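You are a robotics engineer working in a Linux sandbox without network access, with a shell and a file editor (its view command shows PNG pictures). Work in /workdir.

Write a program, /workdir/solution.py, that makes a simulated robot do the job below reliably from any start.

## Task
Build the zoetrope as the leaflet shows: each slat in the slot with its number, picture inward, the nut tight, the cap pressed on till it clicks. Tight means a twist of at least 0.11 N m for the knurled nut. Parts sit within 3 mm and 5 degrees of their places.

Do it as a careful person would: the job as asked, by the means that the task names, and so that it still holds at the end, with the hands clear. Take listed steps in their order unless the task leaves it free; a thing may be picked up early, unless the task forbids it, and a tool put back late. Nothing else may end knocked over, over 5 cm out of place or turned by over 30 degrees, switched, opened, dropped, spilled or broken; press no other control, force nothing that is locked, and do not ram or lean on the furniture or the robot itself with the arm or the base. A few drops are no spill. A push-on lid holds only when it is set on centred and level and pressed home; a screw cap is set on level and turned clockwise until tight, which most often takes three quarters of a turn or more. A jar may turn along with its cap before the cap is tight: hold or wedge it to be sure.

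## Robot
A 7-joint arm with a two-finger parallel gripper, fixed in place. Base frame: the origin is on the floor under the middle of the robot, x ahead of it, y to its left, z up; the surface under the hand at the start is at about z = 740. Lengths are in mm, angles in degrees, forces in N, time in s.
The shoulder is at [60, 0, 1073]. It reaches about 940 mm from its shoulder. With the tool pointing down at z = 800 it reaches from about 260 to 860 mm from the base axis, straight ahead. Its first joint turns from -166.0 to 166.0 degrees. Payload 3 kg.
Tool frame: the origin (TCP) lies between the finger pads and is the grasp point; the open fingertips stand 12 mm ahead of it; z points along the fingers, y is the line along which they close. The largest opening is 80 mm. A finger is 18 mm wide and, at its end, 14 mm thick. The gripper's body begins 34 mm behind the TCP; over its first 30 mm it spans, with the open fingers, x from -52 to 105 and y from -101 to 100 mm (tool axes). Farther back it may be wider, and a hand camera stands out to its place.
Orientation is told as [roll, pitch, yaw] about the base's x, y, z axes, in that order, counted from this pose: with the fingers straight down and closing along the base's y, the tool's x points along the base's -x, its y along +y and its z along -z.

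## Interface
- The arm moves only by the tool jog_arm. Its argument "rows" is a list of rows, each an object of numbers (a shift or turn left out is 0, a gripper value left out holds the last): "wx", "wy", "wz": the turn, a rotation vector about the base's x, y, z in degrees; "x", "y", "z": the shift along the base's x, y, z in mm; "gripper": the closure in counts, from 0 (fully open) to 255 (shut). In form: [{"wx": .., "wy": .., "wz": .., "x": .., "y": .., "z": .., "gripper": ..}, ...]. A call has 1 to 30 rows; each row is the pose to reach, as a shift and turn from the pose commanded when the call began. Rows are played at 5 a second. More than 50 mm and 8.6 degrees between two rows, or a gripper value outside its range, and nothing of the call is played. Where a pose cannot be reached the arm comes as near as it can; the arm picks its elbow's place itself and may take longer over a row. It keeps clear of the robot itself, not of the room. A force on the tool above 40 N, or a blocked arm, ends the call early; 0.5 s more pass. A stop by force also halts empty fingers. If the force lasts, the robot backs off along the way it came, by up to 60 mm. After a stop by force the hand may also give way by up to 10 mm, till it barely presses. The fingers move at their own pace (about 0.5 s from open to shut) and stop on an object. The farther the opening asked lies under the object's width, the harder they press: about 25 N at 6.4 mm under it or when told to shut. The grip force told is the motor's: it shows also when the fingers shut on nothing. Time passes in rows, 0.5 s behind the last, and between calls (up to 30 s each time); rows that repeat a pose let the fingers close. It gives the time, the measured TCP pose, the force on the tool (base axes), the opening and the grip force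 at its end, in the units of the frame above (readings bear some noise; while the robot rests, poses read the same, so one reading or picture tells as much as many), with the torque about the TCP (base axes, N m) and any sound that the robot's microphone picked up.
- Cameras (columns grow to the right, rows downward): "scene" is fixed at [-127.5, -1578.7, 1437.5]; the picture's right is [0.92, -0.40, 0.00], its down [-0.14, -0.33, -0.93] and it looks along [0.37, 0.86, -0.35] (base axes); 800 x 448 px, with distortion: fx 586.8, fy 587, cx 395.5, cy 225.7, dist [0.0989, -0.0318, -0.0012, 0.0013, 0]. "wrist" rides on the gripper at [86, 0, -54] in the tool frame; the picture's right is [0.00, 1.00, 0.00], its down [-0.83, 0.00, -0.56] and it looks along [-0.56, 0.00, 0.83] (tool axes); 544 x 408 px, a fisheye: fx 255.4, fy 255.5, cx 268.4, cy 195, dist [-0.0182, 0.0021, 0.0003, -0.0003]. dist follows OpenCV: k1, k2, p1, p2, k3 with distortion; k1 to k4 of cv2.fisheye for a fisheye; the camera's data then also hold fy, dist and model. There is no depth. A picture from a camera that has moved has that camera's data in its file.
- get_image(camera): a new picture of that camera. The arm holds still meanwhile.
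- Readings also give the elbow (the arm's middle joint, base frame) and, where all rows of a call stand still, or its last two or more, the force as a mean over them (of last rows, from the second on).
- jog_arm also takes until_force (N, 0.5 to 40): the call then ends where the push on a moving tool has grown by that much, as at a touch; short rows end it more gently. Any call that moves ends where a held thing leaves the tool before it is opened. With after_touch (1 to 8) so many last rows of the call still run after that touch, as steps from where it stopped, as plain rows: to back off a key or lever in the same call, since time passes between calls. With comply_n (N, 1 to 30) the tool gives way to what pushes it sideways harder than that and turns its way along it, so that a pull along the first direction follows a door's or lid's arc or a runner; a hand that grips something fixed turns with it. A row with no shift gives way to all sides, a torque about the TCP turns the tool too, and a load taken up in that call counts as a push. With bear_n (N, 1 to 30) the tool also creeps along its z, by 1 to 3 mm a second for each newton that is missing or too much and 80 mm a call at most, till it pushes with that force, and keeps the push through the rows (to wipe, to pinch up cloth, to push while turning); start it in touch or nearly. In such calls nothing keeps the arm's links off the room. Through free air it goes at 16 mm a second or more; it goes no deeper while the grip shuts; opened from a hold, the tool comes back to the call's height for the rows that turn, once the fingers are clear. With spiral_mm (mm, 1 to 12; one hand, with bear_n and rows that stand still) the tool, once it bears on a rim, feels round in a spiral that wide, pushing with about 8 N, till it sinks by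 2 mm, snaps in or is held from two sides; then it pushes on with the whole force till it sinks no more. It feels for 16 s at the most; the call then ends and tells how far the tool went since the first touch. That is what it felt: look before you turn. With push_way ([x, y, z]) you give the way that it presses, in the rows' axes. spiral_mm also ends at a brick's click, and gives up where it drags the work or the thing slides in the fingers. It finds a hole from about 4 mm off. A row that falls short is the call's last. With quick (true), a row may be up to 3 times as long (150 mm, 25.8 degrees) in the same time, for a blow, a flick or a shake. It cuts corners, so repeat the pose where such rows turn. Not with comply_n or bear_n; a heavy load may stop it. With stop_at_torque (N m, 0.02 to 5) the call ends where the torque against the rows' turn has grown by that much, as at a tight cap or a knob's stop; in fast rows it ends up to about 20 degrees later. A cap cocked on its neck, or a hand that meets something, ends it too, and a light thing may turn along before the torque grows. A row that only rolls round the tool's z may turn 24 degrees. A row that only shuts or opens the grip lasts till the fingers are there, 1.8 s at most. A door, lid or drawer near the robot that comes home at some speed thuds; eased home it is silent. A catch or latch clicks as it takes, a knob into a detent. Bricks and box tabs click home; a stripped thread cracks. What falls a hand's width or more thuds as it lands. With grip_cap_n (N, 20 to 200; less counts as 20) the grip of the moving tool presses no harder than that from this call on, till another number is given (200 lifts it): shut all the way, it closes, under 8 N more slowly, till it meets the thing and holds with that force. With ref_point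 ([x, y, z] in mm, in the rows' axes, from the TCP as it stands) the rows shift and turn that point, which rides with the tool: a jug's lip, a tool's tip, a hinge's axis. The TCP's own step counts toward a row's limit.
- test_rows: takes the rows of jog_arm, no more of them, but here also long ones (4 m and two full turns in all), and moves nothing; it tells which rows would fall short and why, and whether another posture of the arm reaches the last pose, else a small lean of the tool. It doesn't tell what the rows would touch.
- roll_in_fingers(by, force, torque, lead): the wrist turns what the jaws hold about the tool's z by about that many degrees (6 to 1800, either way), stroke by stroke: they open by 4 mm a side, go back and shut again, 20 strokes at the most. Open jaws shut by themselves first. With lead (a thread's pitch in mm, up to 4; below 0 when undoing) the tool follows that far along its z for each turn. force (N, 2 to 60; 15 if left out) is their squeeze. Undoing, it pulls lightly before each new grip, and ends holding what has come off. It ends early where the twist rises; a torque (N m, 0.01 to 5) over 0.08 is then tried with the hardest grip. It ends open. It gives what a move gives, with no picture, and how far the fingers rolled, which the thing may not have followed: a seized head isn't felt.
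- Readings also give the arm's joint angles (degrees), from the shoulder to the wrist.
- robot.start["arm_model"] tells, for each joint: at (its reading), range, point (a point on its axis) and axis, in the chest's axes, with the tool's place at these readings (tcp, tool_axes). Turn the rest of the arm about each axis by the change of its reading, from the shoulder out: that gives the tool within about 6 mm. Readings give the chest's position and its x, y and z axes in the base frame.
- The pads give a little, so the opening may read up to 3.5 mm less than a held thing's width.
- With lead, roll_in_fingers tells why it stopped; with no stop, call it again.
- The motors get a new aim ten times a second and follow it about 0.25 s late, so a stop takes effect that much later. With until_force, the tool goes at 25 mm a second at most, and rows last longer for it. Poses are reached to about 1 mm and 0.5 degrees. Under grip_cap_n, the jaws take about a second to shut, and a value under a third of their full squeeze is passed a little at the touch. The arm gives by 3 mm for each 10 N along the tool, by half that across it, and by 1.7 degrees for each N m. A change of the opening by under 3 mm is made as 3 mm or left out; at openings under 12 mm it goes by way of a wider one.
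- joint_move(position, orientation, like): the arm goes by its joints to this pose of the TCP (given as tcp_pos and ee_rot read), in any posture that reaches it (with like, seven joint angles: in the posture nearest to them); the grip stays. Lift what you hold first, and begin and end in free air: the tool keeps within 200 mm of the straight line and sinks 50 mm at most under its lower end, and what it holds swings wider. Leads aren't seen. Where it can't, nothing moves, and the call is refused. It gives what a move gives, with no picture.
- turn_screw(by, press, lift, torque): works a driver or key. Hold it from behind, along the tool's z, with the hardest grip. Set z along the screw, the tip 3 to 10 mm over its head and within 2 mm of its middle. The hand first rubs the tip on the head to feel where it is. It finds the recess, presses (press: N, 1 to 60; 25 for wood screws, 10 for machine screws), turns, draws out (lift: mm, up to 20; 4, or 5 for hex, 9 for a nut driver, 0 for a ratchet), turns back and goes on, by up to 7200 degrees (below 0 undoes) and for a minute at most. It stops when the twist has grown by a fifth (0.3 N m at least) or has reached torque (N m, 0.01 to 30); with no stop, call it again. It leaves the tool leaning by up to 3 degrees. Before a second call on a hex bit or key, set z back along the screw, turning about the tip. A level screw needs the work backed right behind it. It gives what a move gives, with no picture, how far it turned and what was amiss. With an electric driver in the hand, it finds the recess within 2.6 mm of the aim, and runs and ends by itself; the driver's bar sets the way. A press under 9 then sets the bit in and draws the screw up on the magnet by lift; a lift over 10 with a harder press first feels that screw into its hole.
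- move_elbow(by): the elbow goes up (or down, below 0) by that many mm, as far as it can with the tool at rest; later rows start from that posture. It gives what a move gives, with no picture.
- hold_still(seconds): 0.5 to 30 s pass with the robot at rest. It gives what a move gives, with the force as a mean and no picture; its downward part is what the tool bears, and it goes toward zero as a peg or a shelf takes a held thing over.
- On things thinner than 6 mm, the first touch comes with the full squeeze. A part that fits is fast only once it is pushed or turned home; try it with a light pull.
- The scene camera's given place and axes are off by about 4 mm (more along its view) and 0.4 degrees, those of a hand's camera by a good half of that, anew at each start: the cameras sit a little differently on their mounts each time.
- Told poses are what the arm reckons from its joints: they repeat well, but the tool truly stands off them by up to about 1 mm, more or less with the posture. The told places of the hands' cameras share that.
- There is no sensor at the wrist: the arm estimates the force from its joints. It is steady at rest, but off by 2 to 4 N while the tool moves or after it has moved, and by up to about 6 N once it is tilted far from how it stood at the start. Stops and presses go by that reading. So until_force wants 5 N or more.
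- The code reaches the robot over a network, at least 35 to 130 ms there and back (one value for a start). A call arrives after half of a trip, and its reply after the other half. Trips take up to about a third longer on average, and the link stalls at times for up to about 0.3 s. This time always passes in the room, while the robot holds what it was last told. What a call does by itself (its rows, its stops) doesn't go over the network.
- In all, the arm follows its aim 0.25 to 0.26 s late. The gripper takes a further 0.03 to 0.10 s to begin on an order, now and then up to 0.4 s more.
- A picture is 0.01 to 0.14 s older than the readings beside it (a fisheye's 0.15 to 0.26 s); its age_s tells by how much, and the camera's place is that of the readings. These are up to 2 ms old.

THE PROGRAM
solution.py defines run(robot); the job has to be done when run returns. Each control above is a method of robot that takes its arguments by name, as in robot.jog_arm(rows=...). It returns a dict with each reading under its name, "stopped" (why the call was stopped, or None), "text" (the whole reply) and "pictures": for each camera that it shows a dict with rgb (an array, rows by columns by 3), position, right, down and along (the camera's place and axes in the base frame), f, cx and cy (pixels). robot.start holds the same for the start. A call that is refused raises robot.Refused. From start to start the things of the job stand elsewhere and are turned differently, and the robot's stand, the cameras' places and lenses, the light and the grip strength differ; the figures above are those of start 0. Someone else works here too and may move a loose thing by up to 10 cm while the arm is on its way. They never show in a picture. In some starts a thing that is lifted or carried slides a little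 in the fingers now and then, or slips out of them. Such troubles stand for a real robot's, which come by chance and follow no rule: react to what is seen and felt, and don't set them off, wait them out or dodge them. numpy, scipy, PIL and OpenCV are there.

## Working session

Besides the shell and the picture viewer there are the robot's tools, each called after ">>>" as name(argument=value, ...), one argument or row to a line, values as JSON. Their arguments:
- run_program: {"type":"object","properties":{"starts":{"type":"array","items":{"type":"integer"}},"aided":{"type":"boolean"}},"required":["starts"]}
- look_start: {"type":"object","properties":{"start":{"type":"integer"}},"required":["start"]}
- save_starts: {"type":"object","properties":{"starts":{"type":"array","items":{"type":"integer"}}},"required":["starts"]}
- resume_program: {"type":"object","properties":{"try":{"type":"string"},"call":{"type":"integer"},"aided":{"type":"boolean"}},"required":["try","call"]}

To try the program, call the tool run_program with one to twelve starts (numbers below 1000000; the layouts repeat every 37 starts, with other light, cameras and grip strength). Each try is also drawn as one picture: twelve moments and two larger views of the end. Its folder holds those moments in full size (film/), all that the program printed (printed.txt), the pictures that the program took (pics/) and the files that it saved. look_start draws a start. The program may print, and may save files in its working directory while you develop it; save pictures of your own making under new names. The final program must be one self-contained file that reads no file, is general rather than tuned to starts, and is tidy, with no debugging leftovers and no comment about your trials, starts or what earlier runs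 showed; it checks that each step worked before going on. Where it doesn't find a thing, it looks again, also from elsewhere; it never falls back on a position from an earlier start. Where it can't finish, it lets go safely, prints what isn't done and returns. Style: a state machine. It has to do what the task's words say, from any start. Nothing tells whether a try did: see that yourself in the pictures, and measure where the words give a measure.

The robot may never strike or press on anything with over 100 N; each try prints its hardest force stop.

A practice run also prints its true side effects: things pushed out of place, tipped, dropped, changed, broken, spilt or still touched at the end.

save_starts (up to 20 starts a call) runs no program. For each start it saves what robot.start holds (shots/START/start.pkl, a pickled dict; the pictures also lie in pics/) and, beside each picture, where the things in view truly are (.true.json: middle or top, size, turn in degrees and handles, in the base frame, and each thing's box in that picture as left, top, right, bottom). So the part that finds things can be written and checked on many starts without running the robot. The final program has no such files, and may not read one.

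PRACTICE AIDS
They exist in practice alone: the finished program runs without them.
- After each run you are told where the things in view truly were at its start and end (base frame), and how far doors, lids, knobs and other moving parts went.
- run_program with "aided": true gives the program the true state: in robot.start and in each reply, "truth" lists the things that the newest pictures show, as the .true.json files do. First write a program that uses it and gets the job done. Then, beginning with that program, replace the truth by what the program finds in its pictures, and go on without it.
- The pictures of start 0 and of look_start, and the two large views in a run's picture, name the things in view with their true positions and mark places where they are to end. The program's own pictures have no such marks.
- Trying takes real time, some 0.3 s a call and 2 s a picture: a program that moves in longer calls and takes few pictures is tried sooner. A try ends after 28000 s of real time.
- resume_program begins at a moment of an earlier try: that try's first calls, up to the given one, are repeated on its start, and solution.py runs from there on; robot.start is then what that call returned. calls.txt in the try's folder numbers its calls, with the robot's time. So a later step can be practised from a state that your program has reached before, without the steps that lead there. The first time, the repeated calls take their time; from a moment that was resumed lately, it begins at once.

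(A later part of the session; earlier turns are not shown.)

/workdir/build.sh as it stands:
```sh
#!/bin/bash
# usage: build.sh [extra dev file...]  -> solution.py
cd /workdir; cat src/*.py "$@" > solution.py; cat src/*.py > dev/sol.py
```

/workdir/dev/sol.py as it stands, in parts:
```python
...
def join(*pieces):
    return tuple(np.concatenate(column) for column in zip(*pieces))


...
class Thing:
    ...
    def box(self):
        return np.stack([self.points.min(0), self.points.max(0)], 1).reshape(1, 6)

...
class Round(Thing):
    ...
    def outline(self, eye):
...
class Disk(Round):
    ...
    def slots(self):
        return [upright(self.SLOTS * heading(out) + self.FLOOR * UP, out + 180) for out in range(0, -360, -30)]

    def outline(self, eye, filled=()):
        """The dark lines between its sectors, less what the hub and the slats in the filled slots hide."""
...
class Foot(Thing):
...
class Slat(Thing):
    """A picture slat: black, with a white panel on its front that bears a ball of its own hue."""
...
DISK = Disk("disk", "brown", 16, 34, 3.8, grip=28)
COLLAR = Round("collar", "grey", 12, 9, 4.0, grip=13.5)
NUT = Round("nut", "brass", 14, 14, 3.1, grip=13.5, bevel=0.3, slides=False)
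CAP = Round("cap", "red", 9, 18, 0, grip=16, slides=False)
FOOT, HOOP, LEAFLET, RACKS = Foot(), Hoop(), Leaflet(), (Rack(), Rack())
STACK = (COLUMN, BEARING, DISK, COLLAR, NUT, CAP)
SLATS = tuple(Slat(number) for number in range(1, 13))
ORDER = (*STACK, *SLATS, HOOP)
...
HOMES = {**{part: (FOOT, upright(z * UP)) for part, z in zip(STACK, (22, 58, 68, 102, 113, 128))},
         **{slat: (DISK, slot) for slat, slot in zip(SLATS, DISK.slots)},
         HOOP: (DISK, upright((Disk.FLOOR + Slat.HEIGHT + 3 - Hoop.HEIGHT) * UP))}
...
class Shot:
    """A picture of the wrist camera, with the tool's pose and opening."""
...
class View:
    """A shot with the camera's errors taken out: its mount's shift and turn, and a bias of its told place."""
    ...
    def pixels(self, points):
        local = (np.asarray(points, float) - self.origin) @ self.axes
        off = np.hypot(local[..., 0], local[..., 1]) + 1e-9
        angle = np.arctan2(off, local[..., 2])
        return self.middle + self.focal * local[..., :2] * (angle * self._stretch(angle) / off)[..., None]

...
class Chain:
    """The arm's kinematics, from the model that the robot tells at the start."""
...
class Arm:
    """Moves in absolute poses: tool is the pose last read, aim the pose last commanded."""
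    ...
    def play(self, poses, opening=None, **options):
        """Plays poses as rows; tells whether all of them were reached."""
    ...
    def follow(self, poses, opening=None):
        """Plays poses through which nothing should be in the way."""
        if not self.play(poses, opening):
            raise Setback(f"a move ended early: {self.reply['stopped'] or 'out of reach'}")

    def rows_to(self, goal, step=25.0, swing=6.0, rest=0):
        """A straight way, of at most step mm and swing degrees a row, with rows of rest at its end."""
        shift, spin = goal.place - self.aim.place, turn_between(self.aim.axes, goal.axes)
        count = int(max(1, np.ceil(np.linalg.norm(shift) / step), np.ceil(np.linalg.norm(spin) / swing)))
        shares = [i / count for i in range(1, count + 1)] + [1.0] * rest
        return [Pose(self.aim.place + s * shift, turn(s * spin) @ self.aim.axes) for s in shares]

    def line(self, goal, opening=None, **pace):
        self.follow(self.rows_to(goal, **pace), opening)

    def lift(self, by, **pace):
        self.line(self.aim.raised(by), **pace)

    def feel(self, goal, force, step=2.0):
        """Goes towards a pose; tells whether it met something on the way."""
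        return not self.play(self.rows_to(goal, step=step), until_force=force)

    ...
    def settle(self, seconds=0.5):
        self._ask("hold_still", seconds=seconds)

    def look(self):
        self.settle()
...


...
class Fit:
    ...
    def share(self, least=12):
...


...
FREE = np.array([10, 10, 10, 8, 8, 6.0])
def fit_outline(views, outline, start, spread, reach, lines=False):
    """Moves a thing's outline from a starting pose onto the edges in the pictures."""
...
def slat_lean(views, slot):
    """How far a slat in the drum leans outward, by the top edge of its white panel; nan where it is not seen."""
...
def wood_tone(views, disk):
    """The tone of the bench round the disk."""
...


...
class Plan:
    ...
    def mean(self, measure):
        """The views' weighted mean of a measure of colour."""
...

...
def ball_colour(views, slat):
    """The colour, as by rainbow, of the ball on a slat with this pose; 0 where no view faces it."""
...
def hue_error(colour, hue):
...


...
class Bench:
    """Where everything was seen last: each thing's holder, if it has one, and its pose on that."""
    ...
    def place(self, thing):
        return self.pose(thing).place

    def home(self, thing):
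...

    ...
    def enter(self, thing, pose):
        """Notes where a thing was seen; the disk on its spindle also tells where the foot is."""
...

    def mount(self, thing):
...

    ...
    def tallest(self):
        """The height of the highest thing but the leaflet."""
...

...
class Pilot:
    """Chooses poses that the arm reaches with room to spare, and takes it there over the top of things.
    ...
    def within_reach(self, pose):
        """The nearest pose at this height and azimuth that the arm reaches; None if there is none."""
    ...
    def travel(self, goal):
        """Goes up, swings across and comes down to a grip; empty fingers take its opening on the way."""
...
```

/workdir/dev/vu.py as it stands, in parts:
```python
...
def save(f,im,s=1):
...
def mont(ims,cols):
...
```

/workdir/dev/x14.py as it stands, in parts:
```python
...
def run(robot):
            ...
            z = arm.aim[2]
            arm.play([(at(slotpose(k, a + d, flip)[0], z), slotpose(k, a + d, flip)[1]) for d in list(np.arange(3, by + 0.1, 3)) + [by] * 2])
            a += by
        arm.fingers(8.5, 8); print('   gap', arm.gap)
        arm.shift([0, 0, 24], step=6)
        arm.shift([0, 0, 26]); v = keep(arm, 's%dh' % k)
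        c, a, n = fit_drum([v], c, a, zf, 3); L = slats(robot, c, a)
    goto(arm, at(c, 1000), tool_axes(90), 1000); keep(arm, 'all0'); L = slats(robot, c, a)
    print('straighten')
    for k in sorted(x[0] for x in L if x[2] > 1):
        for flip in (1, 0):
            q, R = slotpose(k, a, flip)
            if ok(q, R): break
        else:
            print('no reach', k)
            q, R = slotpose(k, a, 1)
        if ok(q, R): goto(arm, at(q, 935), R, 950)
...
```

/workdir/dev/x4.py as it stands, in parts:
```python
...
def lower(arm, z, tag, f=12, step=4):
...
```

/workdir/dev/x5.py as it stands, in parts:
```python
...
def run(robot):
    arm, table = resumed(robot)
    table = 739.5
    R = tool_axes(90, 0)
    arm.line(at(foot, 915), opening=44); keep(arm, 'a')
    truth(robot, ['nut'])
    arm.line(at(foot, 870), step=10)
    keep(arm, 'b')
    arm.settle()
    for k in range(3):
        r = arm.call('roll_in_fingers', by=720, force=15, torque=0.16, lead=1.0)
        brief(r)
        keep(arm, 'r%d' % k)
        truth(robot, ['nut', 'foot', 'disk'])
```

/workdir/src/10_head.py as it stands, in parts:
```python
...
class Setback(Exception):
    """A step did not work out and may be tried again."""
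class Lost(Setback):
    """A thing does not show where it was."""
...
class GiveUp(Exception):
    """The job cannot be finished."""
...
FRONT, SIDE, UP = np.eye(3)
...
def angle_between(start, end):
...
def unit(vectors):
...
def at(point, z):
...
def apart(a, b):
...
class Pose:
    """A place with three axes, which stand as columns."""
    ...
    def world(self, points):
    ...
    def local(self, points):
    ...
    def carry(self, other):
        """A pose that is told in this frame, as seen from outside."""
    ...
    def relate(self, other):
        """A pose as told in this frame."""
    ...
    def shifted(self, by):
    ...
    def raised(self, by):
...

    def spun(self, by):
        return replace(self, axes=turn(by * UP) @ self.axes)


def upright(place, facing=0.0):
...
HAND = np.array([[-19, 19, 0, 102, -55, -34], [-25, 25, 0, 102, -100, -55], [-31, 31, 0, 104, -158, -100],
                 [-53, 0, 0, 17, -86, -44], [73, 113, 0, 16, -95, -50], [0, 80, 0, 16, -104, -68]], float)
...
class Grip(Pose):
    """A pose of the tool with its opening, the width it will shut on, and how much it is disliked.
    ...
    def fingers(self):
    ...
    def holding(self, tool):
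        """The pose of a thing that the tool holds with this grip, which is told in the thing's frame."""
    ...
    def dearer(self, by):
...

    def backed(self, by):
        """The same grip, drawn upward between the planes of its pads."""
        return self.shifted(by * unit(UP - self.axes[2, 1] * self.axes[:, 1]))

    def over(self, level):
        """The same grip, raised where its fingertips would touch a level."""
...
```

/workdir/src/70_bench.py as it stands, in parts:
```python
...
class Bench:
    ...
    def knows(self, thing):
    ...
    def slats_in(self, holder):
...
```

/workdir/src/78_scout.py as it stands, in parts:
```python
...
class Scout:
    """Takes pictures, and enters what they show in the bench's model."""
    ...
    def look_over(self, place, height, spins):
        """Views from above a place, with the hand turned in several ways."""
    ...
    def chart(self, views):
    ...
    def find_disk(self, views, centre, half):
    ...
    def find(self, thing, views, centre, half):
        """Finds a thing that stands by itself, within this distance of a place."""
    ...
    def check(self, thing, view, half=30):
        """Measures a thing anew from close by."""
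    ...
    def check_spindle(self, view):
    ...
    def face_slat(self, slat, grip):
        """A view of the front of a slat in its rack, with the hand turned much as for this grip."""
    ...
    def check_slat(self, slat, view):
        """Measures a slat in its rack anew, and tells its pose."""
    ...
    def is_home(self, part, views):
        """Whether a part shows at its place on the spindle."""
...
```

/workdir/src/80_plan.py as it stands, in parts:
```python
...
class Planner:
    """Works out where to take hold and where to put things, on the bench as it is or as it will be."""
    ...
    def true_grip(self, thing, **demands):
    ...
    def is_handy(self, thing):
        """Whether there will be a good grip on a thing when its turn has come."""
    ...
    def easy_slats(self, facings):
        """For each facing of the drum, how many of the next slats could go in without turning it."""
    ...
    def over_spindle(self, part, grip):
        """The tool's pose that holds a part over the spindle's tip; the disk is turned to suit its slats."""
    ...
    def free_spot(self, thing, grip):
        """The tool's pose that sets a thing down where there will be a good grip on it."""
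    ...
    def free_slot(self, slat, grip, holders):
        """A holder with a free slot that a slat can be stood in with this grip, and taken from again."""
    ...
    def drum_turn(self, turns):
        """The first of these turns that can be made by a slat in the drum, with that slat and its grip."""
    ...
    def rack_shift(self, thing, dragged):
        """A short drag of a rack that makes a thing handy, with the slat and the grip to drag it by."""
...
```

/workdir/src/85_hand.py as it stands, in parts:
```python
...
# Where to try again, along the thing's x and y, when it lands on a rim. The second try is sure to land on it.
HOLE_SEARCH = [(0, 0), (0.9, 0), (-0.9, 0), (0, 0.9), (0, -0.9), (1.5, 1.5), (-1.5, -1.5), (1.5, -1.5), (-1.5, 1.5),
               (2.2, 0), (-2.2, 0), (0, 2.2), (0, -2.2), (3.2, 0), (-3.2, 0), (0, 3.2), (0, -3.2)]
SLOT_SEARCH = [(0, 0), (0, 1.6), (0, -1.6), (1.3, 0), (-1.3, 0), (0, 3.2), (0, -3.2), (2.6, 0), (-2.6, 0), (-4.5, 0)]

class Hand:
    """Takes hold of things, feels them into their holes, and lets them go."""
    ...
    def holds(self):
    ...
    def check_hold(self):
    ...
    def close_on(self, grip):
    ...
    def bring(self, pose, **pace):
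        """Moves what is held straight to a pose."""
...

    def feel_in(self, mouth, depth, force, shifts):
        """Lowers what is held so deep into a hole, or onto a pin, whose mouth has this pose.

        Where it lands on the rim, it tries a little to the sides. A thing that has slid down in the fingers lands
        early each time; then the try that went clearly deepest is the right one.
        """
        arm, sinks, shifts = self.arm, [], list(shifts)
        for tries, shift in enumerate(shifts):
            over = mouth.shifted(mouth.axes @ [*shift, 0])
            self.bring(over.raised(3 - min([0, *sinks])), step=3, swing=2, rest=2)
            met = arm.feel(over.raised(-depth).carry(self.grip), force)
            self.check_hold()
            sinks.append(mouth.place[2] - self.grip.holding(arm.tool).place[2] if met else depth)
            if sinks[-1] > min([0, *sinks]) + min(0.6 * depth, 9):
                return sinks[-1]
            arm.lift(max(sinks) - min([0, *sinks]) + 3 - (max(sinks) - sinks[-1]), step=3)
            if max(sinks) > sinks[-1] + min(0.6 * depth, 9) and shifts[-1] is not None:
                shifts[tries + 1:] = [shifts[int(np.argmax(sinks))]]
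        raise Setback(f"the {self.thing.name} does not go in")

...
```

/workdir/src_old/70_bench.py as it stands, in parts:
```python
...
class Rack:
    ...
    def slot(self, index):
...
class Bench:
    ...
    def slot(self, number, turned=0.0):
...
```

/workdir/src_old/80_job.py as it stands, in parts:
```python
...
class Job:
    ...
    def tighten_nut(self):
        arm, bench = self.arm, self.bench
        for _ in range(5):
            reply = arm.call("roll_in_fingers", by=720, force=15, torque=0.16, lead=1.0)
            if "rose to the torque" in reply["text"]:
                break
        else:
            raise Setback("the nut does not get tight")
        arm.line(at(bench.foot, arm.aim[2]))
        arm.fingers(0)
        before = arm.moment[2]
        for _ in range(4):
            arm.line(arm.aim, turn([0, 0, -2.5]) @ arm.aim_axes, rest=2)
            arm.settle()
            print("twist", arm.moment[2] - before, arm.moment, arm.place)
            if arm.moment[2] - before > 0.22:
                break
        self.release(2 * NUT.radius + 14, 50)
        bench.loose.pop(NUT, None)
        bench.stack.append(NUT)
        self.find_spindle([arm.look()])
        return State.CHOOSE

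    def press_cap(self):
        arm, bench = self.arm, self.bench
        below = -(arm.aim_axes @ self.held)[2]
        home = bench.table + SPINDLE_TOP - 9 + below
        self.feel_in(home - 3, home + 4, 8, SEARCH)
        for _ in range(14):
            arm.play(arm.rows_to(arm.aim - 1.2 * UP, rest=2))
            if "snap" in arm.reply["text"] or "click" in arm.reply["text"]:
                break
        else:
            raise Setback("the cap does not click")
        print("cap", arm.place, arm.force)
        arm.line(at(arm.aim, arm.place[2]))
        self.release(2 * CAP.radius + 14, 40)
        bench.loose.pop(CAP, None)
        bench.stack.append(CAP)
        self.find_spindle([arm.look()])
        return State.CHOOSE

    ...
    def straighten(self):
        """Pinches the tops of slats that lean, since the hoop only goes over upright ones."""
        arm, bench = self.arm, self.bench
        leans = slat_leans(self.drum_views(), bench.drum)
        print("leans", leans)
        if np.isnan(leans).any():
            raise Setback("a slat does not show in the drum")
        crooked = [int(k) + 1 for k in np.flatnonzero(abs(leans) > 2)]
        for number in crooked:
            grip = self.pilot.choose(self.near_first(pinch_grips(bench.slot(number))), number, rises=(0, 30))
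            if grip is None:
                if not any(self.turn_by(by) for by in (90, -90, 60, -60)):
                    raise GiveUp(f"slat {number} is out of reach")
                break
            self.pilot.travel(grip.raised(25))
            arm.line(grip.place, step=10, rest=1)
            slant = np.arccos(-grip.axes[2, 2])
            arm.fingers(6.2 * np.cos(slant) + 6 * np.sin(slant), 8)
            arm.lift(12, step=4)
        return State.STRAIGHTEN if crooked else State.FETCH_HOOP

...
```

```bash
cd /workdir && python3 - <<'EOF'
s = open('src/10_head.py').read()
s = s.replace('''    def backed(self, by):
        """The same grip, drawn upward between the planes of its pads."""
        return self.shifted(by * unit(UP - self.axes[2, 1] * self.axes[:, 1]))

''', '')
s = s.replace('''    def spun(self, by):''', '''    def backed(self, by):
        """A pose of the tool, drawn upward between the planes of its pads."""
        return self.shifted(by * unit(UP - self.axes[2, 1] * self.axes[:, 1]))

    def spun(self, by):''')
open('src/10_head.py', 'w').write(s)
s = open('src/85_hand.py').read()
i, j = s.index('    def feel_in('), len(s)
s = s[:i] + '''    def sink(self, mouth, depth, force):
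        """Lowers what is held through a pose; tells how far below that it gets, up to a depth."""
        self.bring(mouth.raised(self.pose.place[2] - mouth.place[2]), step=3, swing=2, rest=2)
        met = self.arm.feel(mouth.raised(-depth).carry(self.grip), force)
        self.check_hold()
        return mouth.place[2] - self.grip.holding(self.arm.tool).place[2] if met else depth

    def feel_in(self, mouth, depth, enough, force, shifts):
        """Lowers what is held into a slot or onto the spindle; tells how deep it went.

        Where it lands on the rim, it tries a little to the sides. A thing that has slid down in the fingers lands
        early each time, so a try also counts as in where it sinks by enough more than another one.
        """
        sinks = {mouth.raised(0): 0.0}
        for over in (mouth.shifted(mouth.axes @ [*shift, 0]) for shift in shifts):
            sinks[over] = self.sink(over, depth, force)
            if sinks[over] > min(sinks.values()) + enough:
                return sinks[over]
            self.arm.lift(11, step=4)
            best = max(list(sinks)[1:], key=sinks.get)
            if sinks[best] > sinks[over] + enough:
                return self.sink(best, depth, force)
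        raise Setback(f"the {self.thing.name} does not go in")

    def release(self, opening, rise, rows=3, step=8.0):
        self.arm.fingers(opening, rows)
        self.pilot.load = None
        self.arm.line(self.arm.aim.backed(rise), step=step)

    def release_slat(self):
        """Opens just enough to let go, so that the fingers keep the slat upright while it settles."""
        self.release(self.grip.width + 3.5, 24, rows=8, step=6)


'''
s = s.replace('''HOLE_SEARCH = [(0, 0), (0.9, 0), (-0.9, 0), (0, 0.9), (0, -0.9), (1.5, 1.5), (-1.5, -1.5), (1.5, -1.5), (-1.5, 1.5),
               (2.2, 0), (-2.2, 0), (0, 2.2), (0, -2.2), (3.2, 0), (-3.2, 0), (0, 3.2), (0, -3.2)]
SLOT_SEARCH = [(0, 0), (0, 1.6), (0, -1.6), (1.3, 0), (-1.3, 0), (0, 3.2), (0, -3.2), (2.6, 0), (-2.6, 0), (-4.5, 0)]''',
'''HOLE_SEARCH = [(0, 0), (4.5, 0), (1.2, 0), (-1.2, 0), (0, 1.2), (0, -1.2), (1.6, 1.6), (-1.6, -1.6), (1.6, -1.6),
               (-1.6, 1.6), (2.8, 0), (-2.8, 0), (0, 2.8), (0, -2.8)]
SLOT_SEARCH = [(0, 0), (-4.5, 0), (0, 1.8), (0, -1.8), (1.5, 0), (-1.5, 0), (0, 3.6), (0, -3.6), (3, 0), (-3, 0)]''')
open('src/85_hand.py', 'w').write(s)
EOF
cat > src/90_job.py <<'EOF'
# ---------------------------------------------------------------- the job

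class State(Enum):
    SURVEY = auto()
    CHOOSE = auto()
    FETCH = auto()
    SET_DOWN = auto()
    SHIFT_RACK = auto()
    THREAD = auto()
    TIGHTEN = auto()
    PRESS = auto()
    SEAT_SLAT = auto()
    TURN_DRUM = auto()
    STRAIGHTEN = auto()
    SEAT_HOOP = auto()
    INSPECT = auto()
    RECOVER = auto()
    SEARCH = auto()
    GIVE_UP = auto()
    DONE = auto()


class Job:
    """The state machine: each state is the method of its name, which returns the next state."""
    PATIENCE = 50

    def __init__(self, robot):
        self.arm, self.bench = Arm(robot), Bench()
        self.pilot, self.planner = Pilot(self.arm, self.bench), Planner(self.arm, self.bench)
        self.scout, self.hand = Scout(self.arm, self.bench, self.pilot), Hand(self.arm, self.bench, self.pilot)
        self.thing = None
        self.lost_at = None
        self.trouble = None
        self.counts = Counter()
        self.dragged = {rack: np.zeros(3) for rack in RACKS}

    def run(self):
        state, spent = State.SURVEY, Counter()
        while state is not State.DONE:
            spent[self.next] += 1
            if spent[self.next] > self.PATIENCE:
                state = State.GIVE_UP
            state = self.step(state)

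    def step(self, state):
        try:
            return getattr(self, state.name.lower())()
        except Lost as trouble:
            self.trouble, self.thing, self.lost_at = trouble, trouble.thing, None
            return State.SEARCH
        except Setback as trouble:
            self.trouble = trouble
            return State.RECOVER
        except GiveUp as trouble:
            self.trouble = trouble
            return State.GIVE_UP

    @property
    def next(self):
        """The first thing of the leaflet that is not in its place yet."""
        return next((thing for thing in ORDER if thing not in self.bench.done), None)

    def count(self, *key):
        """How often this has come up, this time included."""
        self.counts[key] += 1
        return self.counts[key]

    def survey(self):
        self.scout.survey(17 * (self.count("survey") % 3 - 1))
        return State.CHOOSE

    def choose(self):
        """Goes on with the next thing, or first sees to one that the drum would be in the way of."""
        bench, self.thing = self.bench, self.hand.thing or self.next
        if not len(bench.free_spots):
            return State.SURVEY
        if self.hand.thing:
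            return self.placing()
        if self.thing is None:
            return State.INSPECT
        if self.thing is HOOP and not self.counts["upright",]:
            return State.STRAIGHTEN
        for later in {DISK: (COLLAR, NUT, CAP), SLATS[0]: SLATS[1:]}.get(self.thing, ()):
            if bench.knows(later) and not self.planner.is_handy(later) and self.count("ahead", later) < 3:
                self.thing = later
                return State.SHIFT_RACK if later in SLATS else State.FETCH
        return State.FETCH

    def placing(self):
        """The state that puts down what is held."""
        if self.thing is not self.next or not self.hand.grip.true:
            return State.SET_DOWN
        return State.THREAD if self.thing in STACK else State.SEAT_HOOP if self.thing is HOOP else State.SEAT_SLAT

    # Taking things up

    def fetch(self):
        bench, planner, thing = self.bench, self.planner, self.thing
        if not bench.knows(thing):
            raise Lost(thing)
        grip = planner.true_grip(thing, accept=partial(planner.fits_home, thing)) if thing in SLATS else None
        if grip is None:
            grip = planner.grip(thing)
            if grip is None:
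                return State.SHIFT_RACK
            if thing in SLATS and grip.true:
                if bench.slats_in(DISK):
                    return State.TURN_DRUM
                grip = replace(grip, true=False)
        return self.placing() if self.take_up(thing, grip) else State.FETCH

    def look_before_taking(self, thing, grip):
        """Measures a thing from close by and hovers over the grip; tells its pose, or None if it has been moved."""
        arm, bench, scout = self.arm, self.bench, self.scout
        planned, holder = bench.pose(thing), bench.holder(thing)
        if holder in RACKS:
            pose = scout.check_slat(thing, scout.face_slat(thing, grip))
        else:
            self.pilot.travel(grip.backed(min(thing.rise, 80)))
            scout.check(holder or thing, arm.look())
            pose = bench.pose(thing)
        if apart(bench.place(thing), planned.place) > 5 or angle_between(pose.axes, planned.axes) > 4:
            return None, None
        grip = pose.carry(planned.relate(grip))
        if holder in RACKS:
            self.pilot.travel(grip.backed(30))
        return pose, grip

    def take_up(self, thing, grip):
        pose, grip = self.look_before_taking(thing, grip)
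        if pose:
            self.hand.take(thing, pose, grip)
        return bool(pose)

    def set_down(self):
        """Puts what is held where it can be taken with a better grip."""
        arm, bench, hand, thing = self.arm, self.bench, self.hand, self.thing
        if thing in SLATS:
            stand = self.planner.free_slot(thing, hand.grip, (DISK, *RACKS))
            if stand is None:
                raise GiveUp(f"there is no free slot for {thing.name}")
            self.stand_slat(*stand)
            return State.CHOOSE
        down = self.planner.free_spot(thing, hand.grip)
        if down is None:
            raise GiveUp(f"there is no free place for the {thing.name}")
        self.pilot.travel(down.raised(16))
        hand.check_hold()
        arm.feel(down.raised(0.5), 8)
        pose = hand.pose
        hand.release(down.opening, 45)
        bench.enter(thing, upright(at(pose.place, bench.table), pose.facing * (thing is DISK)))
        return State.CHOOSE

    def shift_rack(self):
        """Drags a rack a little by one of its slats, to make room for the hand."""
        arm, bench = self.arm, self.bench
        shift = self.planner.rack_shift(self.thing, self.dragged)
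        if shift is None:
            if self.thing is self.next:
                raise GiveUp(f"there is no way to take hold of the {self.thing.name}")
            self.counts["ahead", self.thing] = 3
            return State.CHOOSE
        by, slat, grip = shift
        rack = bench.holder(slat)
        pose, grip = self.look_before_taking(slat, grip)
        if pose:
            self.hand.close_on(grip)
            arm.feel(grip.shifted(by), 18, step=2.5)
            moved = at(arm.tool.place - grip.place, 0)
            self.dragged[rack] += moved
            bench.enter(rack, bench.pose(rack).shifted(0.93 * moved))
            self.hand.release(9, 30, rows=5)
        return State.CHOOSE

    # The parts on the spindle

    def thread(self):
        arm, bench, hand, part = self.arm, self.bench, self.hand, self.thing
        hover = self.planner.over_spindle(part, hand.grip)
        if hover is None:
            return State.SET_DOWN
        self.pilot.travel(hover)
        view = arm.look()
        hand.check_hold()
        if part is not DISK:
            self.scout.check_spindle(view)
        tip = upright(bench.pose(FOOT).world(Foot.SPINDLE * UP), hand.pose.facing)
        if apart(tip.place, hand.pose.place) > 6:
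            return State.THREAD
        if part is CAP:
            hand.feel_in(tip, 12, 5, 8, HOLE_SEARCH)
            return State.PRESS
        if part is NUT:
            hand.feel_in(tip, 24, 9, 8, HOLE_SEARCH)
            return State.TIGHTEN
        depth = min(tip.place[2] - bench.home(part).place[2] - 1.5, hand.grip.place[2] + 32)
        hand.feel_in(tip, depth, depth - 12, 10, HOLE_SEARCH)
        return self.leave_on_spindle()

    def leave_on_spindle(self):
        """Lets go of the part, and sees that it sits at its place."""
        arm, bench, part, facing = self.arm, self.bench, self.thing, self.hand.pose.facing
        self.hand.release(2 * part.radius + 14, bench.table + Foot.SPINDLE + 45 - arm.aim.place[2], step=15)
        bench.mount(part)
        if part is DISK:
            bench.enter(DISK, upright(bench.place(DISK), facing))
        view = arm.look()
        with suppress(Lost):
            self.scout.check_spindle(view)
        if not self.scout.is_home(part, [view]):
            bench.done.remove(part)
            raise Lost(part)
        return State.CHOOSE

    def tighten(self):
        """Runs the nut down, and then feels that it takes well over the twist that counts as tight."""
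        arm, load, self.pilot.load = self.arm, self.pilot.load, None
        for _ in range(5):
            reply = arm.call("roll_in_fingers", by=720, force=15, torque=0.16, lead=1.0)
            if "rose to the torque" in reply["text"]:
                break
        arm.line(Pose(self.bench.pose(NUT).place * 0 + at(self.bench.place(FOOT), arm.aim.place[2]), arm.aim.axes))
        arm.fingers(0)
        arm.settle()
        slack = arm.moment[2]
        for _ in range(5):
            arm.line(arm.aim.spun(-2.5), rest=2)
            arm.settle()
            if arm.moment[2] - slack > 0.22:
                self.pilot.load = load
                return self.leave_on_spindle()
        arm.fingers(load[1].opening)
        raise Setback("the nut is not tight")

    def press(self):
        """Presses the cap on, a little harder with each step, till it clicks."""
        arm = self.arm
        arm.heard = ""
        for _ in range(14):
            arm.play(arm.rows_to(arm.aim.raised(-1.2), rest=2))
            if "snap" in arm.heard or "click" in arm.heard:
                arm.line(arm.aim.raised(arm.tool.place[2] - arm.aim.place[2]))
                return self.leave_on_spindle()
        raise Setback("the cap does not click")

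    # The slats

    def stand_slat(self, holder, slot):
        """Stands the slat that is held in a slot of the drum or of a rack."""
        arm, bench, hand, slat = self.arm, self.bench, self.hand, self.thing
        depth = holder.RIM - holder.FLOOR
        for height in (bench.tallest() + 16 - bench.pose(holder).world(slot.place)[2], depth + 10):
            over = bench.pose(holder).carry(slot).raised(height)
            if height > depth + 10:
                self.pilot.travel(self.pilot.within_reach(over.carry(hand.grip)))
            else:
                self.pilot.travel(over.carry(hand.grip))
            view = arm.look()
            hand.check_hold()
            if holder is DISK:
                self.scout.check_spindle(view)
        pose = bench.pose(holder).carry(slot)
        if hand.feel_in(pose.raised(depth), depth - 3, 4, 7, SLOT_SEARCH) == depth - 3:
            arm.line(arm.aim.raised(-2.5), step=1, rest=3)
        hand.release_slat()
        bench.put(slat, holder, slot)

    def seat_slat(self):
        self.stand_slat(*HOMES[self.thing])
        self.bench.mount(self.thing)
        self.counts["upright",] = 0
        return State.CHOOSE

    def turn_drum(self):
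        """Turns the drum so that the next slots come within reach."""
        turns = np.array([by for by in range(-165, 166, 15) if by])
        gains = self.planner.easy_slats(self.bench.pose(DISK).facing + turns) - abs(turns) / 200
        self.turn_by([turns[i] for i in np.argsort(-gains) if gains[i] > 0])
        return State.CHOOSE

    def turn_by(self, turns):
        """Makes the first of these turns that it can, by a slat that stands in the drum."""
        arm, bench = self.arm, self.bench
        way = self.planner.drum_turn(turns)
        if way is None:
            raise GiveUp("the drum cannot be turned as it has to be")
        by, slat, grip = way
        pose, grip = self.look_before_taking(slat, grip)
        if pose:
            drum = bench.pose(DISK)
            self.hand.close_on(grip)
            angles = np.r_[np.linspace(0, by, int(abs(by) / 3) + 2), by, by]
            arm.follow([drum.spun(angle).carry(drum.relate(grip)) for angle in angles])
            bench.enter(DISK, drum.spun(by))
            self.hand.release(8.5, 50, rows=8, step=6)
            self.scout.check_spindle(arm.look())

    def measure_leans(self):
        """How far each slat leans outward, and the views that tell it."""
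        bench = self.bench
        views = self.scout.look_over(bench.place(DISK), 260, (-90, 90))
        if not self.scout.find(DISK, views, bench.place(DISK), 20):
            raise Lost(DISK)
        return np.array([slat_lean(views, bench.home(slat)) for slat in SLATS]), views

    def straighten(self):
        """Pinches the tops of slats that lean, since the hoop only goes over upright ones."""
        arm, bench = self.arm, self.bench
        leans, _ = self.measure_leans()
        for slat in (slat for slat, lean in zip(SLATS, leans) if np.isnan(lean)):
            bench.done.remove(slat)
            raise Lost(slat)
        crooked = (abs(leans) if self.count("straighten") < 5 else leans) > 2
        for slat in (slat for slat, leaning in zip(SLATS, crooked) if leaning):
            grip = self.planner.best(map(bench.pose(slat).carry, slat.pinches), (slat,), (0, 30)) or \
                self.pilot.choose(map(bench.pose(slat).carry, slat.pinches), (slat,), (0, 30))
            if grip is None:
                self.turn_by((90, -90, 60, -60))
                break
            self.pilot.travel(grip.backed(25))
            arm.line(grip, step=10, rest=1)
            self.hand.release(grip.width, 12, rows=8, step=4)
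        self.counts["upright",] = not crooked.any()
        return State.CHOOSE

    # The hoop

    def seat_hoop(self):
        arm, bench, hand = self.arm, self.bench, self.hand
        away = at(hand.pose.place - bench.place(DISK), 0)
        if hand.pose.place[2] < bench.place(DISK)[2]:
            hand.bring(hand.pose.shifted(unit(away) * max(0, 215 - np.linalg.norm(away))), step=8)
        seat = bench.home(HOOP).place
        grips = [replace(upright(seat + 24 * UP, yaw).carry(hand.grip), cost=0) for yaw in YAWS]
        hover = self.planner.best((grip.dearer(abs(apart(grip.place, arm.chain.shoulder) - 540) / 20) for grip in grips),
                                  SLATS, (0, -24))
        if hover is None:
            return State.SET_DOWN
        self.pilot.travel(hover)
        for gap in (19, 15):
            view = arm.look()
            hand.check_hold()
            self.scout.check_spindle(view)
            fit = fit_outline([view], HOOP.outline, hand.pose, FREE * [1, 1, 1, 0.6, 0.6, 0.001], 7)
            if fit.share(40) < 0.3:
                raise Setback("the hoop does not show in the hand")
            self.pilot.load = HOOP, fit.pose.relate(replace(hand.grip, place=arm.aim.place, axes=arm.aim.axes))
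            hand.bring(upright(bench.home(HOOP).place + gap * UP, fit.pose.facing), step=3, swing=1, rest=2)
        arm.lift(2.8 - gap, step=1.5, rest=2)
        hand.release(24, 40, rows=5)
        bench.mount(HOOP)
        return State.CHOOSE

    def inspect(self):
        bench = self.bench
        leans, views = self.measure_leans()
        fit = fit_outline(views, HOOP.outline, bench.home(HOOP).raised(2), FREE * [1, 1, 1, 0.6, 0.6, 0.001], 7)
        print("final", fit.pose.place - bench.home(HOOP).place, fit.pose.tilt, fit.share(), leans)
        return State.DONE

    # When something has gone wrong

    def recover(self):
        """Backs off after a setback; a thing that has left the fingers is looked for."""
        arm, hand = self.arm, self.hand
        arm.settle(1.5)
        holds, self.lost_at = hand.holds(), arm.tool.place
        if not holds:
            arm.fingers(arm.gap + 14)
        arm.play(arm.rows_to(arm.aim.backed(24), step=8))
        if holds:
            return State.SET_DOWN if self.count("held", hand.thing) % 2 == 0 else State.CHOOSE
        if hand.thing:
            self.thing, self.pilot.load = hand.thing, None
            return State.SEARCH
        return State.CHOOSE

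    def search(self):
        self.scout.search(self.thing, self.lost_at)
        return State.CHOOSE

    def give_up(self):
        """Puts down what is held, draws the hand clear, and tells what is left."""
        with suppress(Setback, GiveUp):
            if self.hand.holds():
                self.thing = self.hand.thing
                self.set_down()
        with suppress(Setback):
            self.hand.release(min(80, self.arm.gap + 14), max(0, self.bench.table + 260 - self.arm.aim.place[2]))
        print(f"Stopped, as {self.trouble}. Not done:", ", ".join(t.name for t in ORDER if t not in self.bench.done))
        return State.DONE


def run(robot):
    Job(robot).run()
EOF
cat >> src/78_scout.py <<'EOF'
EOF
python3 - <<'EOF'
s = open('/workdir/src/78_scout.py').read().rstrip('\n')
s += '''

    def search(self, thing, lost_at):
        """Looks for a thing from farther and farther up."""
        bench, views = self.bench, []
        centre = bench.place(thing if thing in bench.stands else FOOT) if lost_at is None else lost_at
        holder = bench.holder(thing) if thing in bench.stands else None
        for height, spins, half in ((230, (60, -60, -180), 150), (320, (0, -90, 90), 350)):
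            views += self.look_over(centre, height, spins)
            if thing in SLATS:
                if holder in RACKS and self.stands_in(thing, views, bench.pose(thing)):
                    return bench.put(thing, *bench.stands[thing])
            elif self.find(thing, views, centre, half):
                return
        raise GiveUp(f"the {thing.name} is not to be found")

    def stands_in(self, slat, views, slot):
        fit = fit_outline(views, Slat.outline, slot, np.array([0.5, 0.5, 0.01, 0.01, 3, 0.3]), 7)
        return fit.share() > 0.5 and hue_error(ball_colour(views, fit.pose), slat.hue) < 25


'''
open('/workdir/src/78_scout.py', 'w').write(s)
EOF
cat > dev/rec.py <<'EOF'


# ---- dev only
import pickle, time, traceback, builtins, os
np.set_printoptions(precision=1, suppress=True, linewidth=220)
_log = open('log.txt', 'a')
def print(*a, **k):
    builtins.print(*a, **k, file=_log, flush=True)
class Rec:
    count = 0; truth = []; calls = 0; own = 0; budget = 1300; job = None
class OutOfBudget(BaseException): pass
class Proxy:
    """Counts calls, logs stops and sounds."""
    def __init__(self, robot): self._r = robot; self.start = robot.start; self.Refused = robot.Refused
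    def __getattr__(self, name):
        def call(**k):
            Rec.calls += 1; Rec.own += 1
            if Rec.own > Rec.budget: raise OutOfBudget()
            try: o = getattr(self._r, name)(**k)
            except self._r.Refused as e:
                print('   ! refused', Rec.calls, name, str(e)[:200], {a: np.round(b).tolist() for a, b in k.items() if a != 'rows'}); raise
            text = o.get('text', '')
            heard = [l for l in text.split('\n') if 'heard' in l]
            if heard or (o.get('stopped') and ('until_force' not in k or 'left' in o['stopped'])) or 'hold nothing' in text or 'out of reach' in text:
                print('   !', Rec.calls, name, 't=%.0f' % o['t'], o['tcp_pos'], o['finger_gap'], (o.get('stopped') or '')[:150], [h[-80:] for h in heard], 'reach' * ('out of reach' in text))
            return o
        return call
THINGS = (*ORDER, FOOT, LEAFLET, *RACKS)
def key(t): return None if t is None else THINGS.index(t)
def unkey(k): return None if k is None else THINGS[k]
def pack(b):
    return dict(table=b.table, wood=b.wood, free_spots=b.free_spots, away=[key(t) for t in b.away], done=[key(t) for t in b.done],
                stands={key(t): (key(h), h.slots.index(p) if h and p in h.slots else (p.place, p.axes)) for t, (h, p) in b.stands.items()})
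def unpack(b, d):
    b.table, b.wood, b.free_spots = d['table'], d['wood'], d['free_spots']
    b.away, b.done = {unkey(k) for k in d['away']}, [unkey(k) for k in d['done']]
    b.stands = {unkey(t): (unkey(h), unkey(h).slots[p] if isinstance(p, int) else Pose(*p)) for t, (h, p) in d['stands'].items()}
def _rec_look(self):
    self.settle()
    o = self.robot.get_image(camera="wrist")
    Rec.truth = o.get('truth', [])
    pic = o['pictures']['wrist']; job = Rec.job; load = job.pilot.load
    pickle.dump(dict(pic=pic, p=self.tool.place, R=self.tool.axes, gap=self.gap, errors=self.errors, truth=Rec.truth, bench=pack(job.bench), call=Rec.calls,
                     load=load and (key(load[0]), load[1].__dict__)), open('p%03d.pkl' % Rec.count, 'wb'))
    Rec.count += 1
    if load and Rec.truth:
        thing, grip = load; pose = grip.holding(self.tool); mid = pose.world(thing.box[0, 5] / 2 * UP)
        t = min(tr(thing.name.split()[0]), key=lambda t: np.linalg.norm(t['centre'] - mid), default=None)
        if t:
            off = (t['centre'] - mid) @ self.tool.axes
            if abs(off).max() > 2.2 or t.get('tilt', 0) > 1: print('   HAND', thing.name, 'p', Rec.count - 1, 'off', off, 'tilt', t.get('tilt'), 'gap', self.gap)
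    return View(Shot(pic, self.tool, self.gap), self.errors)
Arm.look = _rec_look
def tr(name):
    return [t for t in Rec.truth if name in t['name']]
def dump_state(job):
    load = job.pilot.load
    pickle.dump(dict(bench=pack(job.bench), errors=job.arm.errors, thing=key(job.thing), load=load and (key(load[0]), load[1].__dict__), lost_at=job.lost_at,
                     aim=(job.arm.aim.place, job.arm.aim.axes), dragged=[job.dragged[r] for r in RACKS]), open('state_%04d.pkl' % Rec.calls, 'wb'))
def resume(robot, run, call):
    d = pickle.load(open('/workdir/runs/%s/state_%04d.pkl' % (run, call), 'rb'))
    first = pickle.load(open('/workdir/runs/%s/start.pkl' % run, 'rb'))
    p = Proxy(robot); p.start = {**first, **{k: v for k, v in robot.start.items() if k != 'arm_model'}}
    job = Rec.job = Job(p); unpack(job.bench, d['bench']); job.arm.errors = d['errors']; job.thing = unkey(d['thing']); job.lost_at = d['lost_at']
    job.pilot.load = d['load'] and (unkey(d['load'][0]), Grip(**d['load'][1])); job.arm.aim = Pose(*d['aim']); job.dragged = dict(zip(RACKS, d['dragged']))
    Rec.calls = call; pickle.dump(first, open('start.pkl', 'wb'))
    return job
def fresh(robot):
    pickle.dump({k: v for k, v in robot.start.items() if k not in ('pictures', 'truth')}, open('start.pkl', 'wb'))
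    Rec.job = Job(Proxy(robot))
    return Rec.job
_step = Job.step
def step(self, state):
    dump_state(self)
    if state in (State.RECOVER, State.SEARCH, State.GIVE_UP): print('  TROUBLE', self.trouble)
    if state is not State.CHOOSE: print('%s %s t=%.0f p=%d c=%d' % (state.name, self.thing and self.thing.name, self.arm.reply['t'], Rec.count, Rec.calls))
    t0 = time.process_time()
    r = _step(self, state)
    if time.process_time() - t0 > 6: print('   slow', state.name, round(time.process_time() - t0))
    return r
Job.step = step
_sink = Hand.sink
def sink(self, mouth, depth, force):
    r = _sink(self, mouth, depth, force)
    if r != depth: print('   sink %.1f of %.1f' % (r, depth), mouth.place, self.arm.reply['wrist_force'])
    return r
Hand.sink = sink
_ml = Job.measure_leans
def ml(self):
    r = _ml(self); print('   leans', r[0], 'p', Rec.count); return r
Job.measure_leans = ml
_take = Hand.take
def take(self, thing, pose, grip):
    if grip.axes[2, 2] > -0.999 or grip.cost > 15: print('   grip', thing.name, 'tilt %.0f cost %.0f' % (180 - grip.tilt, grip.cost), grip.true)
    return _take(self, thing, pose, grip)
Hand.take = take
def guarded(f):
    try: f()
    except OutOfBudget: print('OUT OF BUDGET')
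    except Exception: print(traceback.format_exc())
    print('END calls', Rec.calls, 'done', len(Rec.job.bench.done))
def run(robot):
    guarded(fresh(robot).run)
EOF
cat > dev/off.py <<'EOF'
import sys, os, builtins; sys.path.insert(0,'/workdir/dev')
os.chdir('/workdir/tmp')
exec(open('/workdir/dev/sol.py').read() + open('/workdir/dev/rec.py').read().split('def _rec_look')[0])
print = builtins.print
from vu import load, save, mont, plane
import glob
np.set_printoptions(precision=2, suppress=True, linewidth=170)
def S(f):
    d = load(f); return Shot(d['pic'], Pose(np.array(d['p']), d['R']), d['gap'])
def draw(v, outline=None, fit=None, i=0, s=1.5, crop=None, pose=None, im=None):
    if im is None: im = cv2.resize(v.shot.picture['rgb'], None, fx=s, fy=s, interpolation=cv2.INTER_CUBIC)
    if outline is None: return im
    pose = pose or fit.pose
    pts, _, shows = outline(pose.local(v.origin))
    Q = (v.pixels(pose.world(pts)) + .5) * s - .5
    for p, a, g in zip(Q, fit.seen[i] if fit else shows, fit.met[i] if fit else shows):
        if a: cv2.circle(im, tuple(p.round().astype(int)), 1, (0, 255, 0) if g else (0, 0, 255), -1)
    if crop:
        c = Q.mean(0).astype(int); im = np.pad(im, ((crop, crop), (crop, crop), (0, 0)))[max(c[1], 0):c[1] + 2 * crop, max(c[0], 0):c[0] + 2 * crop]
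    return im
def out(ims, cols, f='a'): save('/workdir/tmp/%s.png' % f, mont(ims, cols))
T = load('/workdir/data/T.pkl')
def true(s, n):
    k = [k for k in T[s] if n in k]
    return T[s][k[0]] if k else []
def surv(s):
    f = '/workdir/data/%d/cal.pkl' % s
    e, t = load(f) if os.path.exists(f) else (np.zeros(9), 740.0)
    return [View(S(f), e) for f in ['/workdir/data/%d/s%d.pkl' % (s, k) for k in range(11)] if os.path.exists(f)], t
def P(run, i, e=None):
    """run like '033_start0'; picture i"""
    d = load('/workdir/runs/%s/p%03d.pkl' % (run, i))
    v = View(Shot(d['pic'], Pose(np.array(d['p']), d['R']), d['gap']), d['errors'] if e is None else e); v.truth = d['truth']; v.d = d
    return v
class FakeRobot:
    def __init__(self, s): self.start = load('/workdir/shots/%d/start.pkl' % (s % 37))
def job_at(run, i):
    """The job as it stood at picture i of a run."""
    v = P(run, i); job = Job(FakeRobot(0)); job.arm.chain = Chain(load('/workdir/runs/%s/start.pkl' % run))
    unpack(job.bench, v.d['bench']); job.arm.errors = v.d['errors']; job.arm.aim = job.arm.tool = v.shot.tool
    job.pilot.load = v.d['load'] and (unkey(v.d['load'][0]), Grip(**v.d['load'][1]))
    return job
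def layout(s):
    job = Job(FakeRobot(s)); unpack(job.bench, load('/workdir/data/%d/bench2.pkl' % s)); return job
EOF
cat > dev/t9.py <<'EOF'
from off import *
for s in map(int, sys.argv[1:]) if len(sys.argv)>1 else range(37):
    vs, t = surv(s); t0 = time.time()
    job = Job(FakeRobot(s)); b = job.bench; b.table = t
    d = np.array(true(s,'disk')[0]['centre']); b.enter(DISK, upright(at(d, t))); b.wood = wood_tone(vs, b.pose(DISK)); b.enter(FOOT, upright(at(true(s,'foot')[0]['centre'], t)))
    ok = job.scout.find_disk(vs, d, 30)
    try: job.scout.chart(vs)
    except Setback as e: print(s, e, len(vs)); continue
    pickle.dump(pack(b), open('/workdir/data/%d/bench2.pkl' % s, 'wb'))
    err = {p.name: round(min([apart(b.place(p), x['centre']) for x in true(s, p.name)], default=-1), 1) if b.knows(p) else None for p in STACK}
    sl = max(min(apart(b.place(q), x['centre']) for q in SLATS) for x in true(s, 'slat'))
    print(s, ok, list(err.values()), 'slats %.1f' % sl, [q.number for q in b.slats_in(RACKS[0])], len(b.free_spots), '%.1f' % (time.time() - t0), flush=True)
EOF
./build.sh && cd dev && timeout 560 python3 t9.py
```

```text
0 True [0.8, 1.2, 1.0, 0.7, -1, -1] slats 1.1 [1, 3, 6, 8, 10, 12] 866 10.4
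1 True [1.9, 1.9, 1.0, 1.3, -1, -1] slats 2.8 [1, 3, 6, 8, 10, 12] 933 11.1
2 True [1.8, 0.9, 0.5, 1.3, 0.4, -1] slats 2.0 [1, 3, 6, 8, 10, 12] 887 10.3
3 True [0.6, 0.5, 0.8, 0.9, -1, -1] slats 1.0 [2, 4, 5, 7, 9, 11] 970 10.1
4 the leaflet or a rack does not show 10
5 True [1.7, 2.7, 1.0, 0.8, -1, -1] slats 2.6 [1, 3, 6, 8, 10, 12] 973 11.3
6 True [8.2, 7.4, 4.9, 6.7, -1, -1] slats 10.7 [1, 3, 6, 8, 10, 12] 924 10.2
7 True [12.9, 7.1, 7.6, 6.1, -1, -1] slats 12.0 [1, 3, 6, 8, 10, 12] 952 10.6
8 True [2.0, 5.1, 1.7, 3.1, 1.2, -1] slats 4.7 [1, 3, 6, 8, 10, 12] 929 11.8
9 the leaflet or a rack does not show 11
10 True [1.6, 1.9, 0.7, 0.4, -1, -1] slats 1.9 [2, 4, 5, 7, 9, 11] 935 12.4
11 True [1.1, 0.7, 1.2, 1.2, -1, -1] slats 1.8 [1, 3, 6, 8, 10, 12] 826 13.3
12 True [0.6, 1.5, 1.3, 2.1, -1, -1] slats 2.6 [2, 4, 5, 7, 9, 11] 885 13.7
13 True [3.4, 1.7, 1.1, 1.9, 1.6, 0.9] slats 3.5 [2, 4, 5, 7, 9, 11] 836 10.4
14 True [1.6, 1.5, 0.4, 1.3, -1, 0.7] slats 2.1 [1, 3, 6, 8, 10, 12] 967 11.3
15 True [2.8, 2.4, 1.3, 2.4, -1, -1] slats 2.9 [1, 3, 6, 8, 10, 12] 815 12.8
16 True [1.2, 1.0, 1.3, 2.7, -1, -1] slats 2.3 [2, 4, 5, 7, 9, 11] 957 11.9
17 True [0.5, 0.4, 0.3, 0.9, 0.3, 1.7] slats 1.2 [1, 3, 6, 8, 10, 12] 860 11.5
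18 True [2.6, 2.1, 1.2, 1.6, -1, -1] slats 2.6 [1, 3, 6, 8, 10, 12] 1018 11.5
19 True [1.5, 2.6, 1.3, 2.1, -1, -1] slats 3.0 [2, 4, 5, 7, 9, 11] 1024 12.2
20 True [1.6, 1.0, 1.2, 0.3, -1, -1] slats 2.4 [1, 3, 6, 8, 10, 12] 796 11.2
21 the leaflet or a rack does not show 11
22 True [2.1, 3.0, 2.4, 2.9, -1, -1] slats 3.8 [2, 4, 5, 7, 9, 11] 900 13.0
23 True [0.3, 0.3, 0.7, 1.7, -1, -1] slats 1.6 [1, 3, 6, 8, 10, 12] 870 12.4
24 False [7.7, 2.1, 0.0, 3.2, -1, -1] slats 5.2 [2, 4, 5, 7, 9, 11] 979 12.5
25 the leaflet or a rack does not show 10
26 True [1.6, 2.5, 1.4, 2.0, -1, -1] slats 3.8 [1, 3, 6, 8, 10, 12] 823 12.0
27 True [0.8, 1.3, 1.2, 1.0, -1, -1] slats 1.6 [2, 4, 5, 7, 9, 11] 966 15.6
28 True [0.1, 0.8, 0.6, 1.6, -1, -1] slats 1.3 [2, 4, 5, 7, 9, 11] 774 16.8
29 True [4.9, 0.5, 1.6, 2.7, -1, -1] slats 4.8 [2, 4, 5, 7, 9, 11] 928 13.5
30 True [1.1, 2.6, 0.9, 2.4, -1, -1] slats 3.1 [1, 3, 6, 8, 10, 12] 1009 13.7
31 True [0.7, 0.8, 0.9, 1.6, -1, -1] slats 2.0 [2, 4, 5, 7, 9, 11] 934 12.7
32 True [1.9, 1.2, 1.3, 1.7, -1, -1] slats 4.6 [1, 3, 6, 8, 10, 12] 950 12.5
33 True [0.2, 1.3, 0.5, 0.4, -1, -1] slats 1.7 [1, 3, 6, 8, 10, 12] 939 15.7
34 True [2.5, 1.8, 1.7, 1.6, -1, -1] slats 2.9 [1, 3, 6, 8, 10, 12] 887 15.7
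35 False [3.7, 2.0, 0.0, 1.5, -1, -1] slats 4.6 [2, 4, 5, 7, 9, 11] 1058 15.3
36 the leaflet or a rack does not show 11
```

```bash
cd /workdir && wc -l src/* && ./build.sh dev/rec.py && python3 -m pyflakes dev/sol.py 2>&1 | head; cat > dev/t10.py <<'EOF'
from off import *
for s in map(int, sys.argv[1:]) if len(sys.argv)>1 else range(37):
    if not os.path.exists('/workdir/data/%d/bench2.pkl' % s): continue
    job = layout(s); b, pl = job.bench, job.planner; t0 = time.time(); line = '%d' % s
    def tell(t, g): return ' %s[l%.0f c%.0f%s]' % (t.name, 180 - g.tilt, g.cost, '' if g.true else ' regrip') if g.cost > 14 else ''
    def shift(t):
        r = pl.rack_shift(t, job.dragged)
        if r is None: return ' %s NOSHIFT' % t.name
        by, slat, g = r; rack = b.holder(slat); job.dragged[rack] += by; b.enter(rack, b.pose(rack).shifted(by))
        return ' %s shift%.0f by s%d' % (t.name, np.linalg.norm(by), slat.number)
    def move(t):
        g = pl.grip(t)
        if g is None: return ' %s NOGRIP' % t.name
        local = b.pose(t).relate(g); b.away.add(t); job.arm.aim = g; d = pl.free_spot(t, local)
        if d is None: b.away.discard(t); return ' %s NOSPOT' % t.name
        b.enter(t, upright(at(local.holding(d).place, b.table))); return ' %s moved%.0f' % (t.name, apart(d.place, g.place))
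    for t in ORDER:
        for later in {DISK: (COLLAR, NUT, CAP), SLATS[0]: SLATS[1:]}.get(t, ()):
            if not pl.is_handy(later):
                if later in SLATS or pl.grip(later) is None: line += shift(later)
                if later not in SLATS and not pl.is_handy(later): line += move(later)
        g = pl.grip(t)
        if g is None: line += shift(t); g = pl.grip(t)
        if g is None: line += ' %s NONE' % t.name; b.mount(t); continue
        line += tell(t, g)
        if not g.true: line += move(t); g = pl.grip(t)
        if t in SLATS and not pl.true_grip(t, accept=partial(pl.fits_home, t)):
            turns = np.array([by for by in range(-165, 166, 15) if by]); gains = pl.easy_slats(b.pose(DISK).facing + turns) - abs(turns) / 200
            w = pl.drum_turn([turns[i] for i in np.argsort(-gains) if gains[i] > 0]); line += ' turn%s@%d' % (w and w[0], t.number)
            if w: b.enter(DISK, b.pose(DISK).spun(w[0]))
        if t in STACK:
            local = b.pose(t).relate(g); h = pl.over_spindle(t, local)
            if h is None: line += ' %s NOHOVER' % t.name
        b.mount(t)
        if t is DISK: b.enter(DISK, upright(b.place(DISK), local.holding(h).facing))
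    print(line, '%.0fs' % (time.time() - t0), flush=True)
EOF
cd dev && timeout 500 python3 t10.py 0 1 3 6 11 16 24
```

```text
  195 src/10_head.py
  266 src/15_kit.py
   82 src/20_view.py
  155 src/30_arm.py
   80 src/40_calib.py
   93 src/50_edges.py
  151 src/60_spot.py
   86 src/70_bench.py
  119 src/75_pilot.py
  219 src/78_scout.py
  123 src/80_plan.py
   94 src/85_hand.py
  396 src/90_job.py
 2059 total
python3.13: No module named pyflakes
0 column[l0 c23] 5s
1 nut moved233 collar[l44 c86] slat 7 shift16 by s4 slat 2[l16 c20] slat 7[l48 c65 regrip] slat 7 moved112 25s
3 bearing[l28 c88] collar moved171 11s
6 nut moved169 slat 12 shift30 by s3 slat 12[l22 c84] 47s
11 slat 12 shift16 by s3 slat 12[l22 c88] 10s
16 nut moved136 collar[l16 c31] turn-75@10 9s
24 column[l32 c63] nut NOSHIFT nut NOGRIP cap moved32 nut NOSHIFT nut NONE slat 6[l16 c31] slat 12[l8 c25] 14s
```

```bash
cd /workdir/dev && (nohup python3 t10.py > /workdir/tmp/t10.log 2>&1 &)
```

```text
(no output)
```

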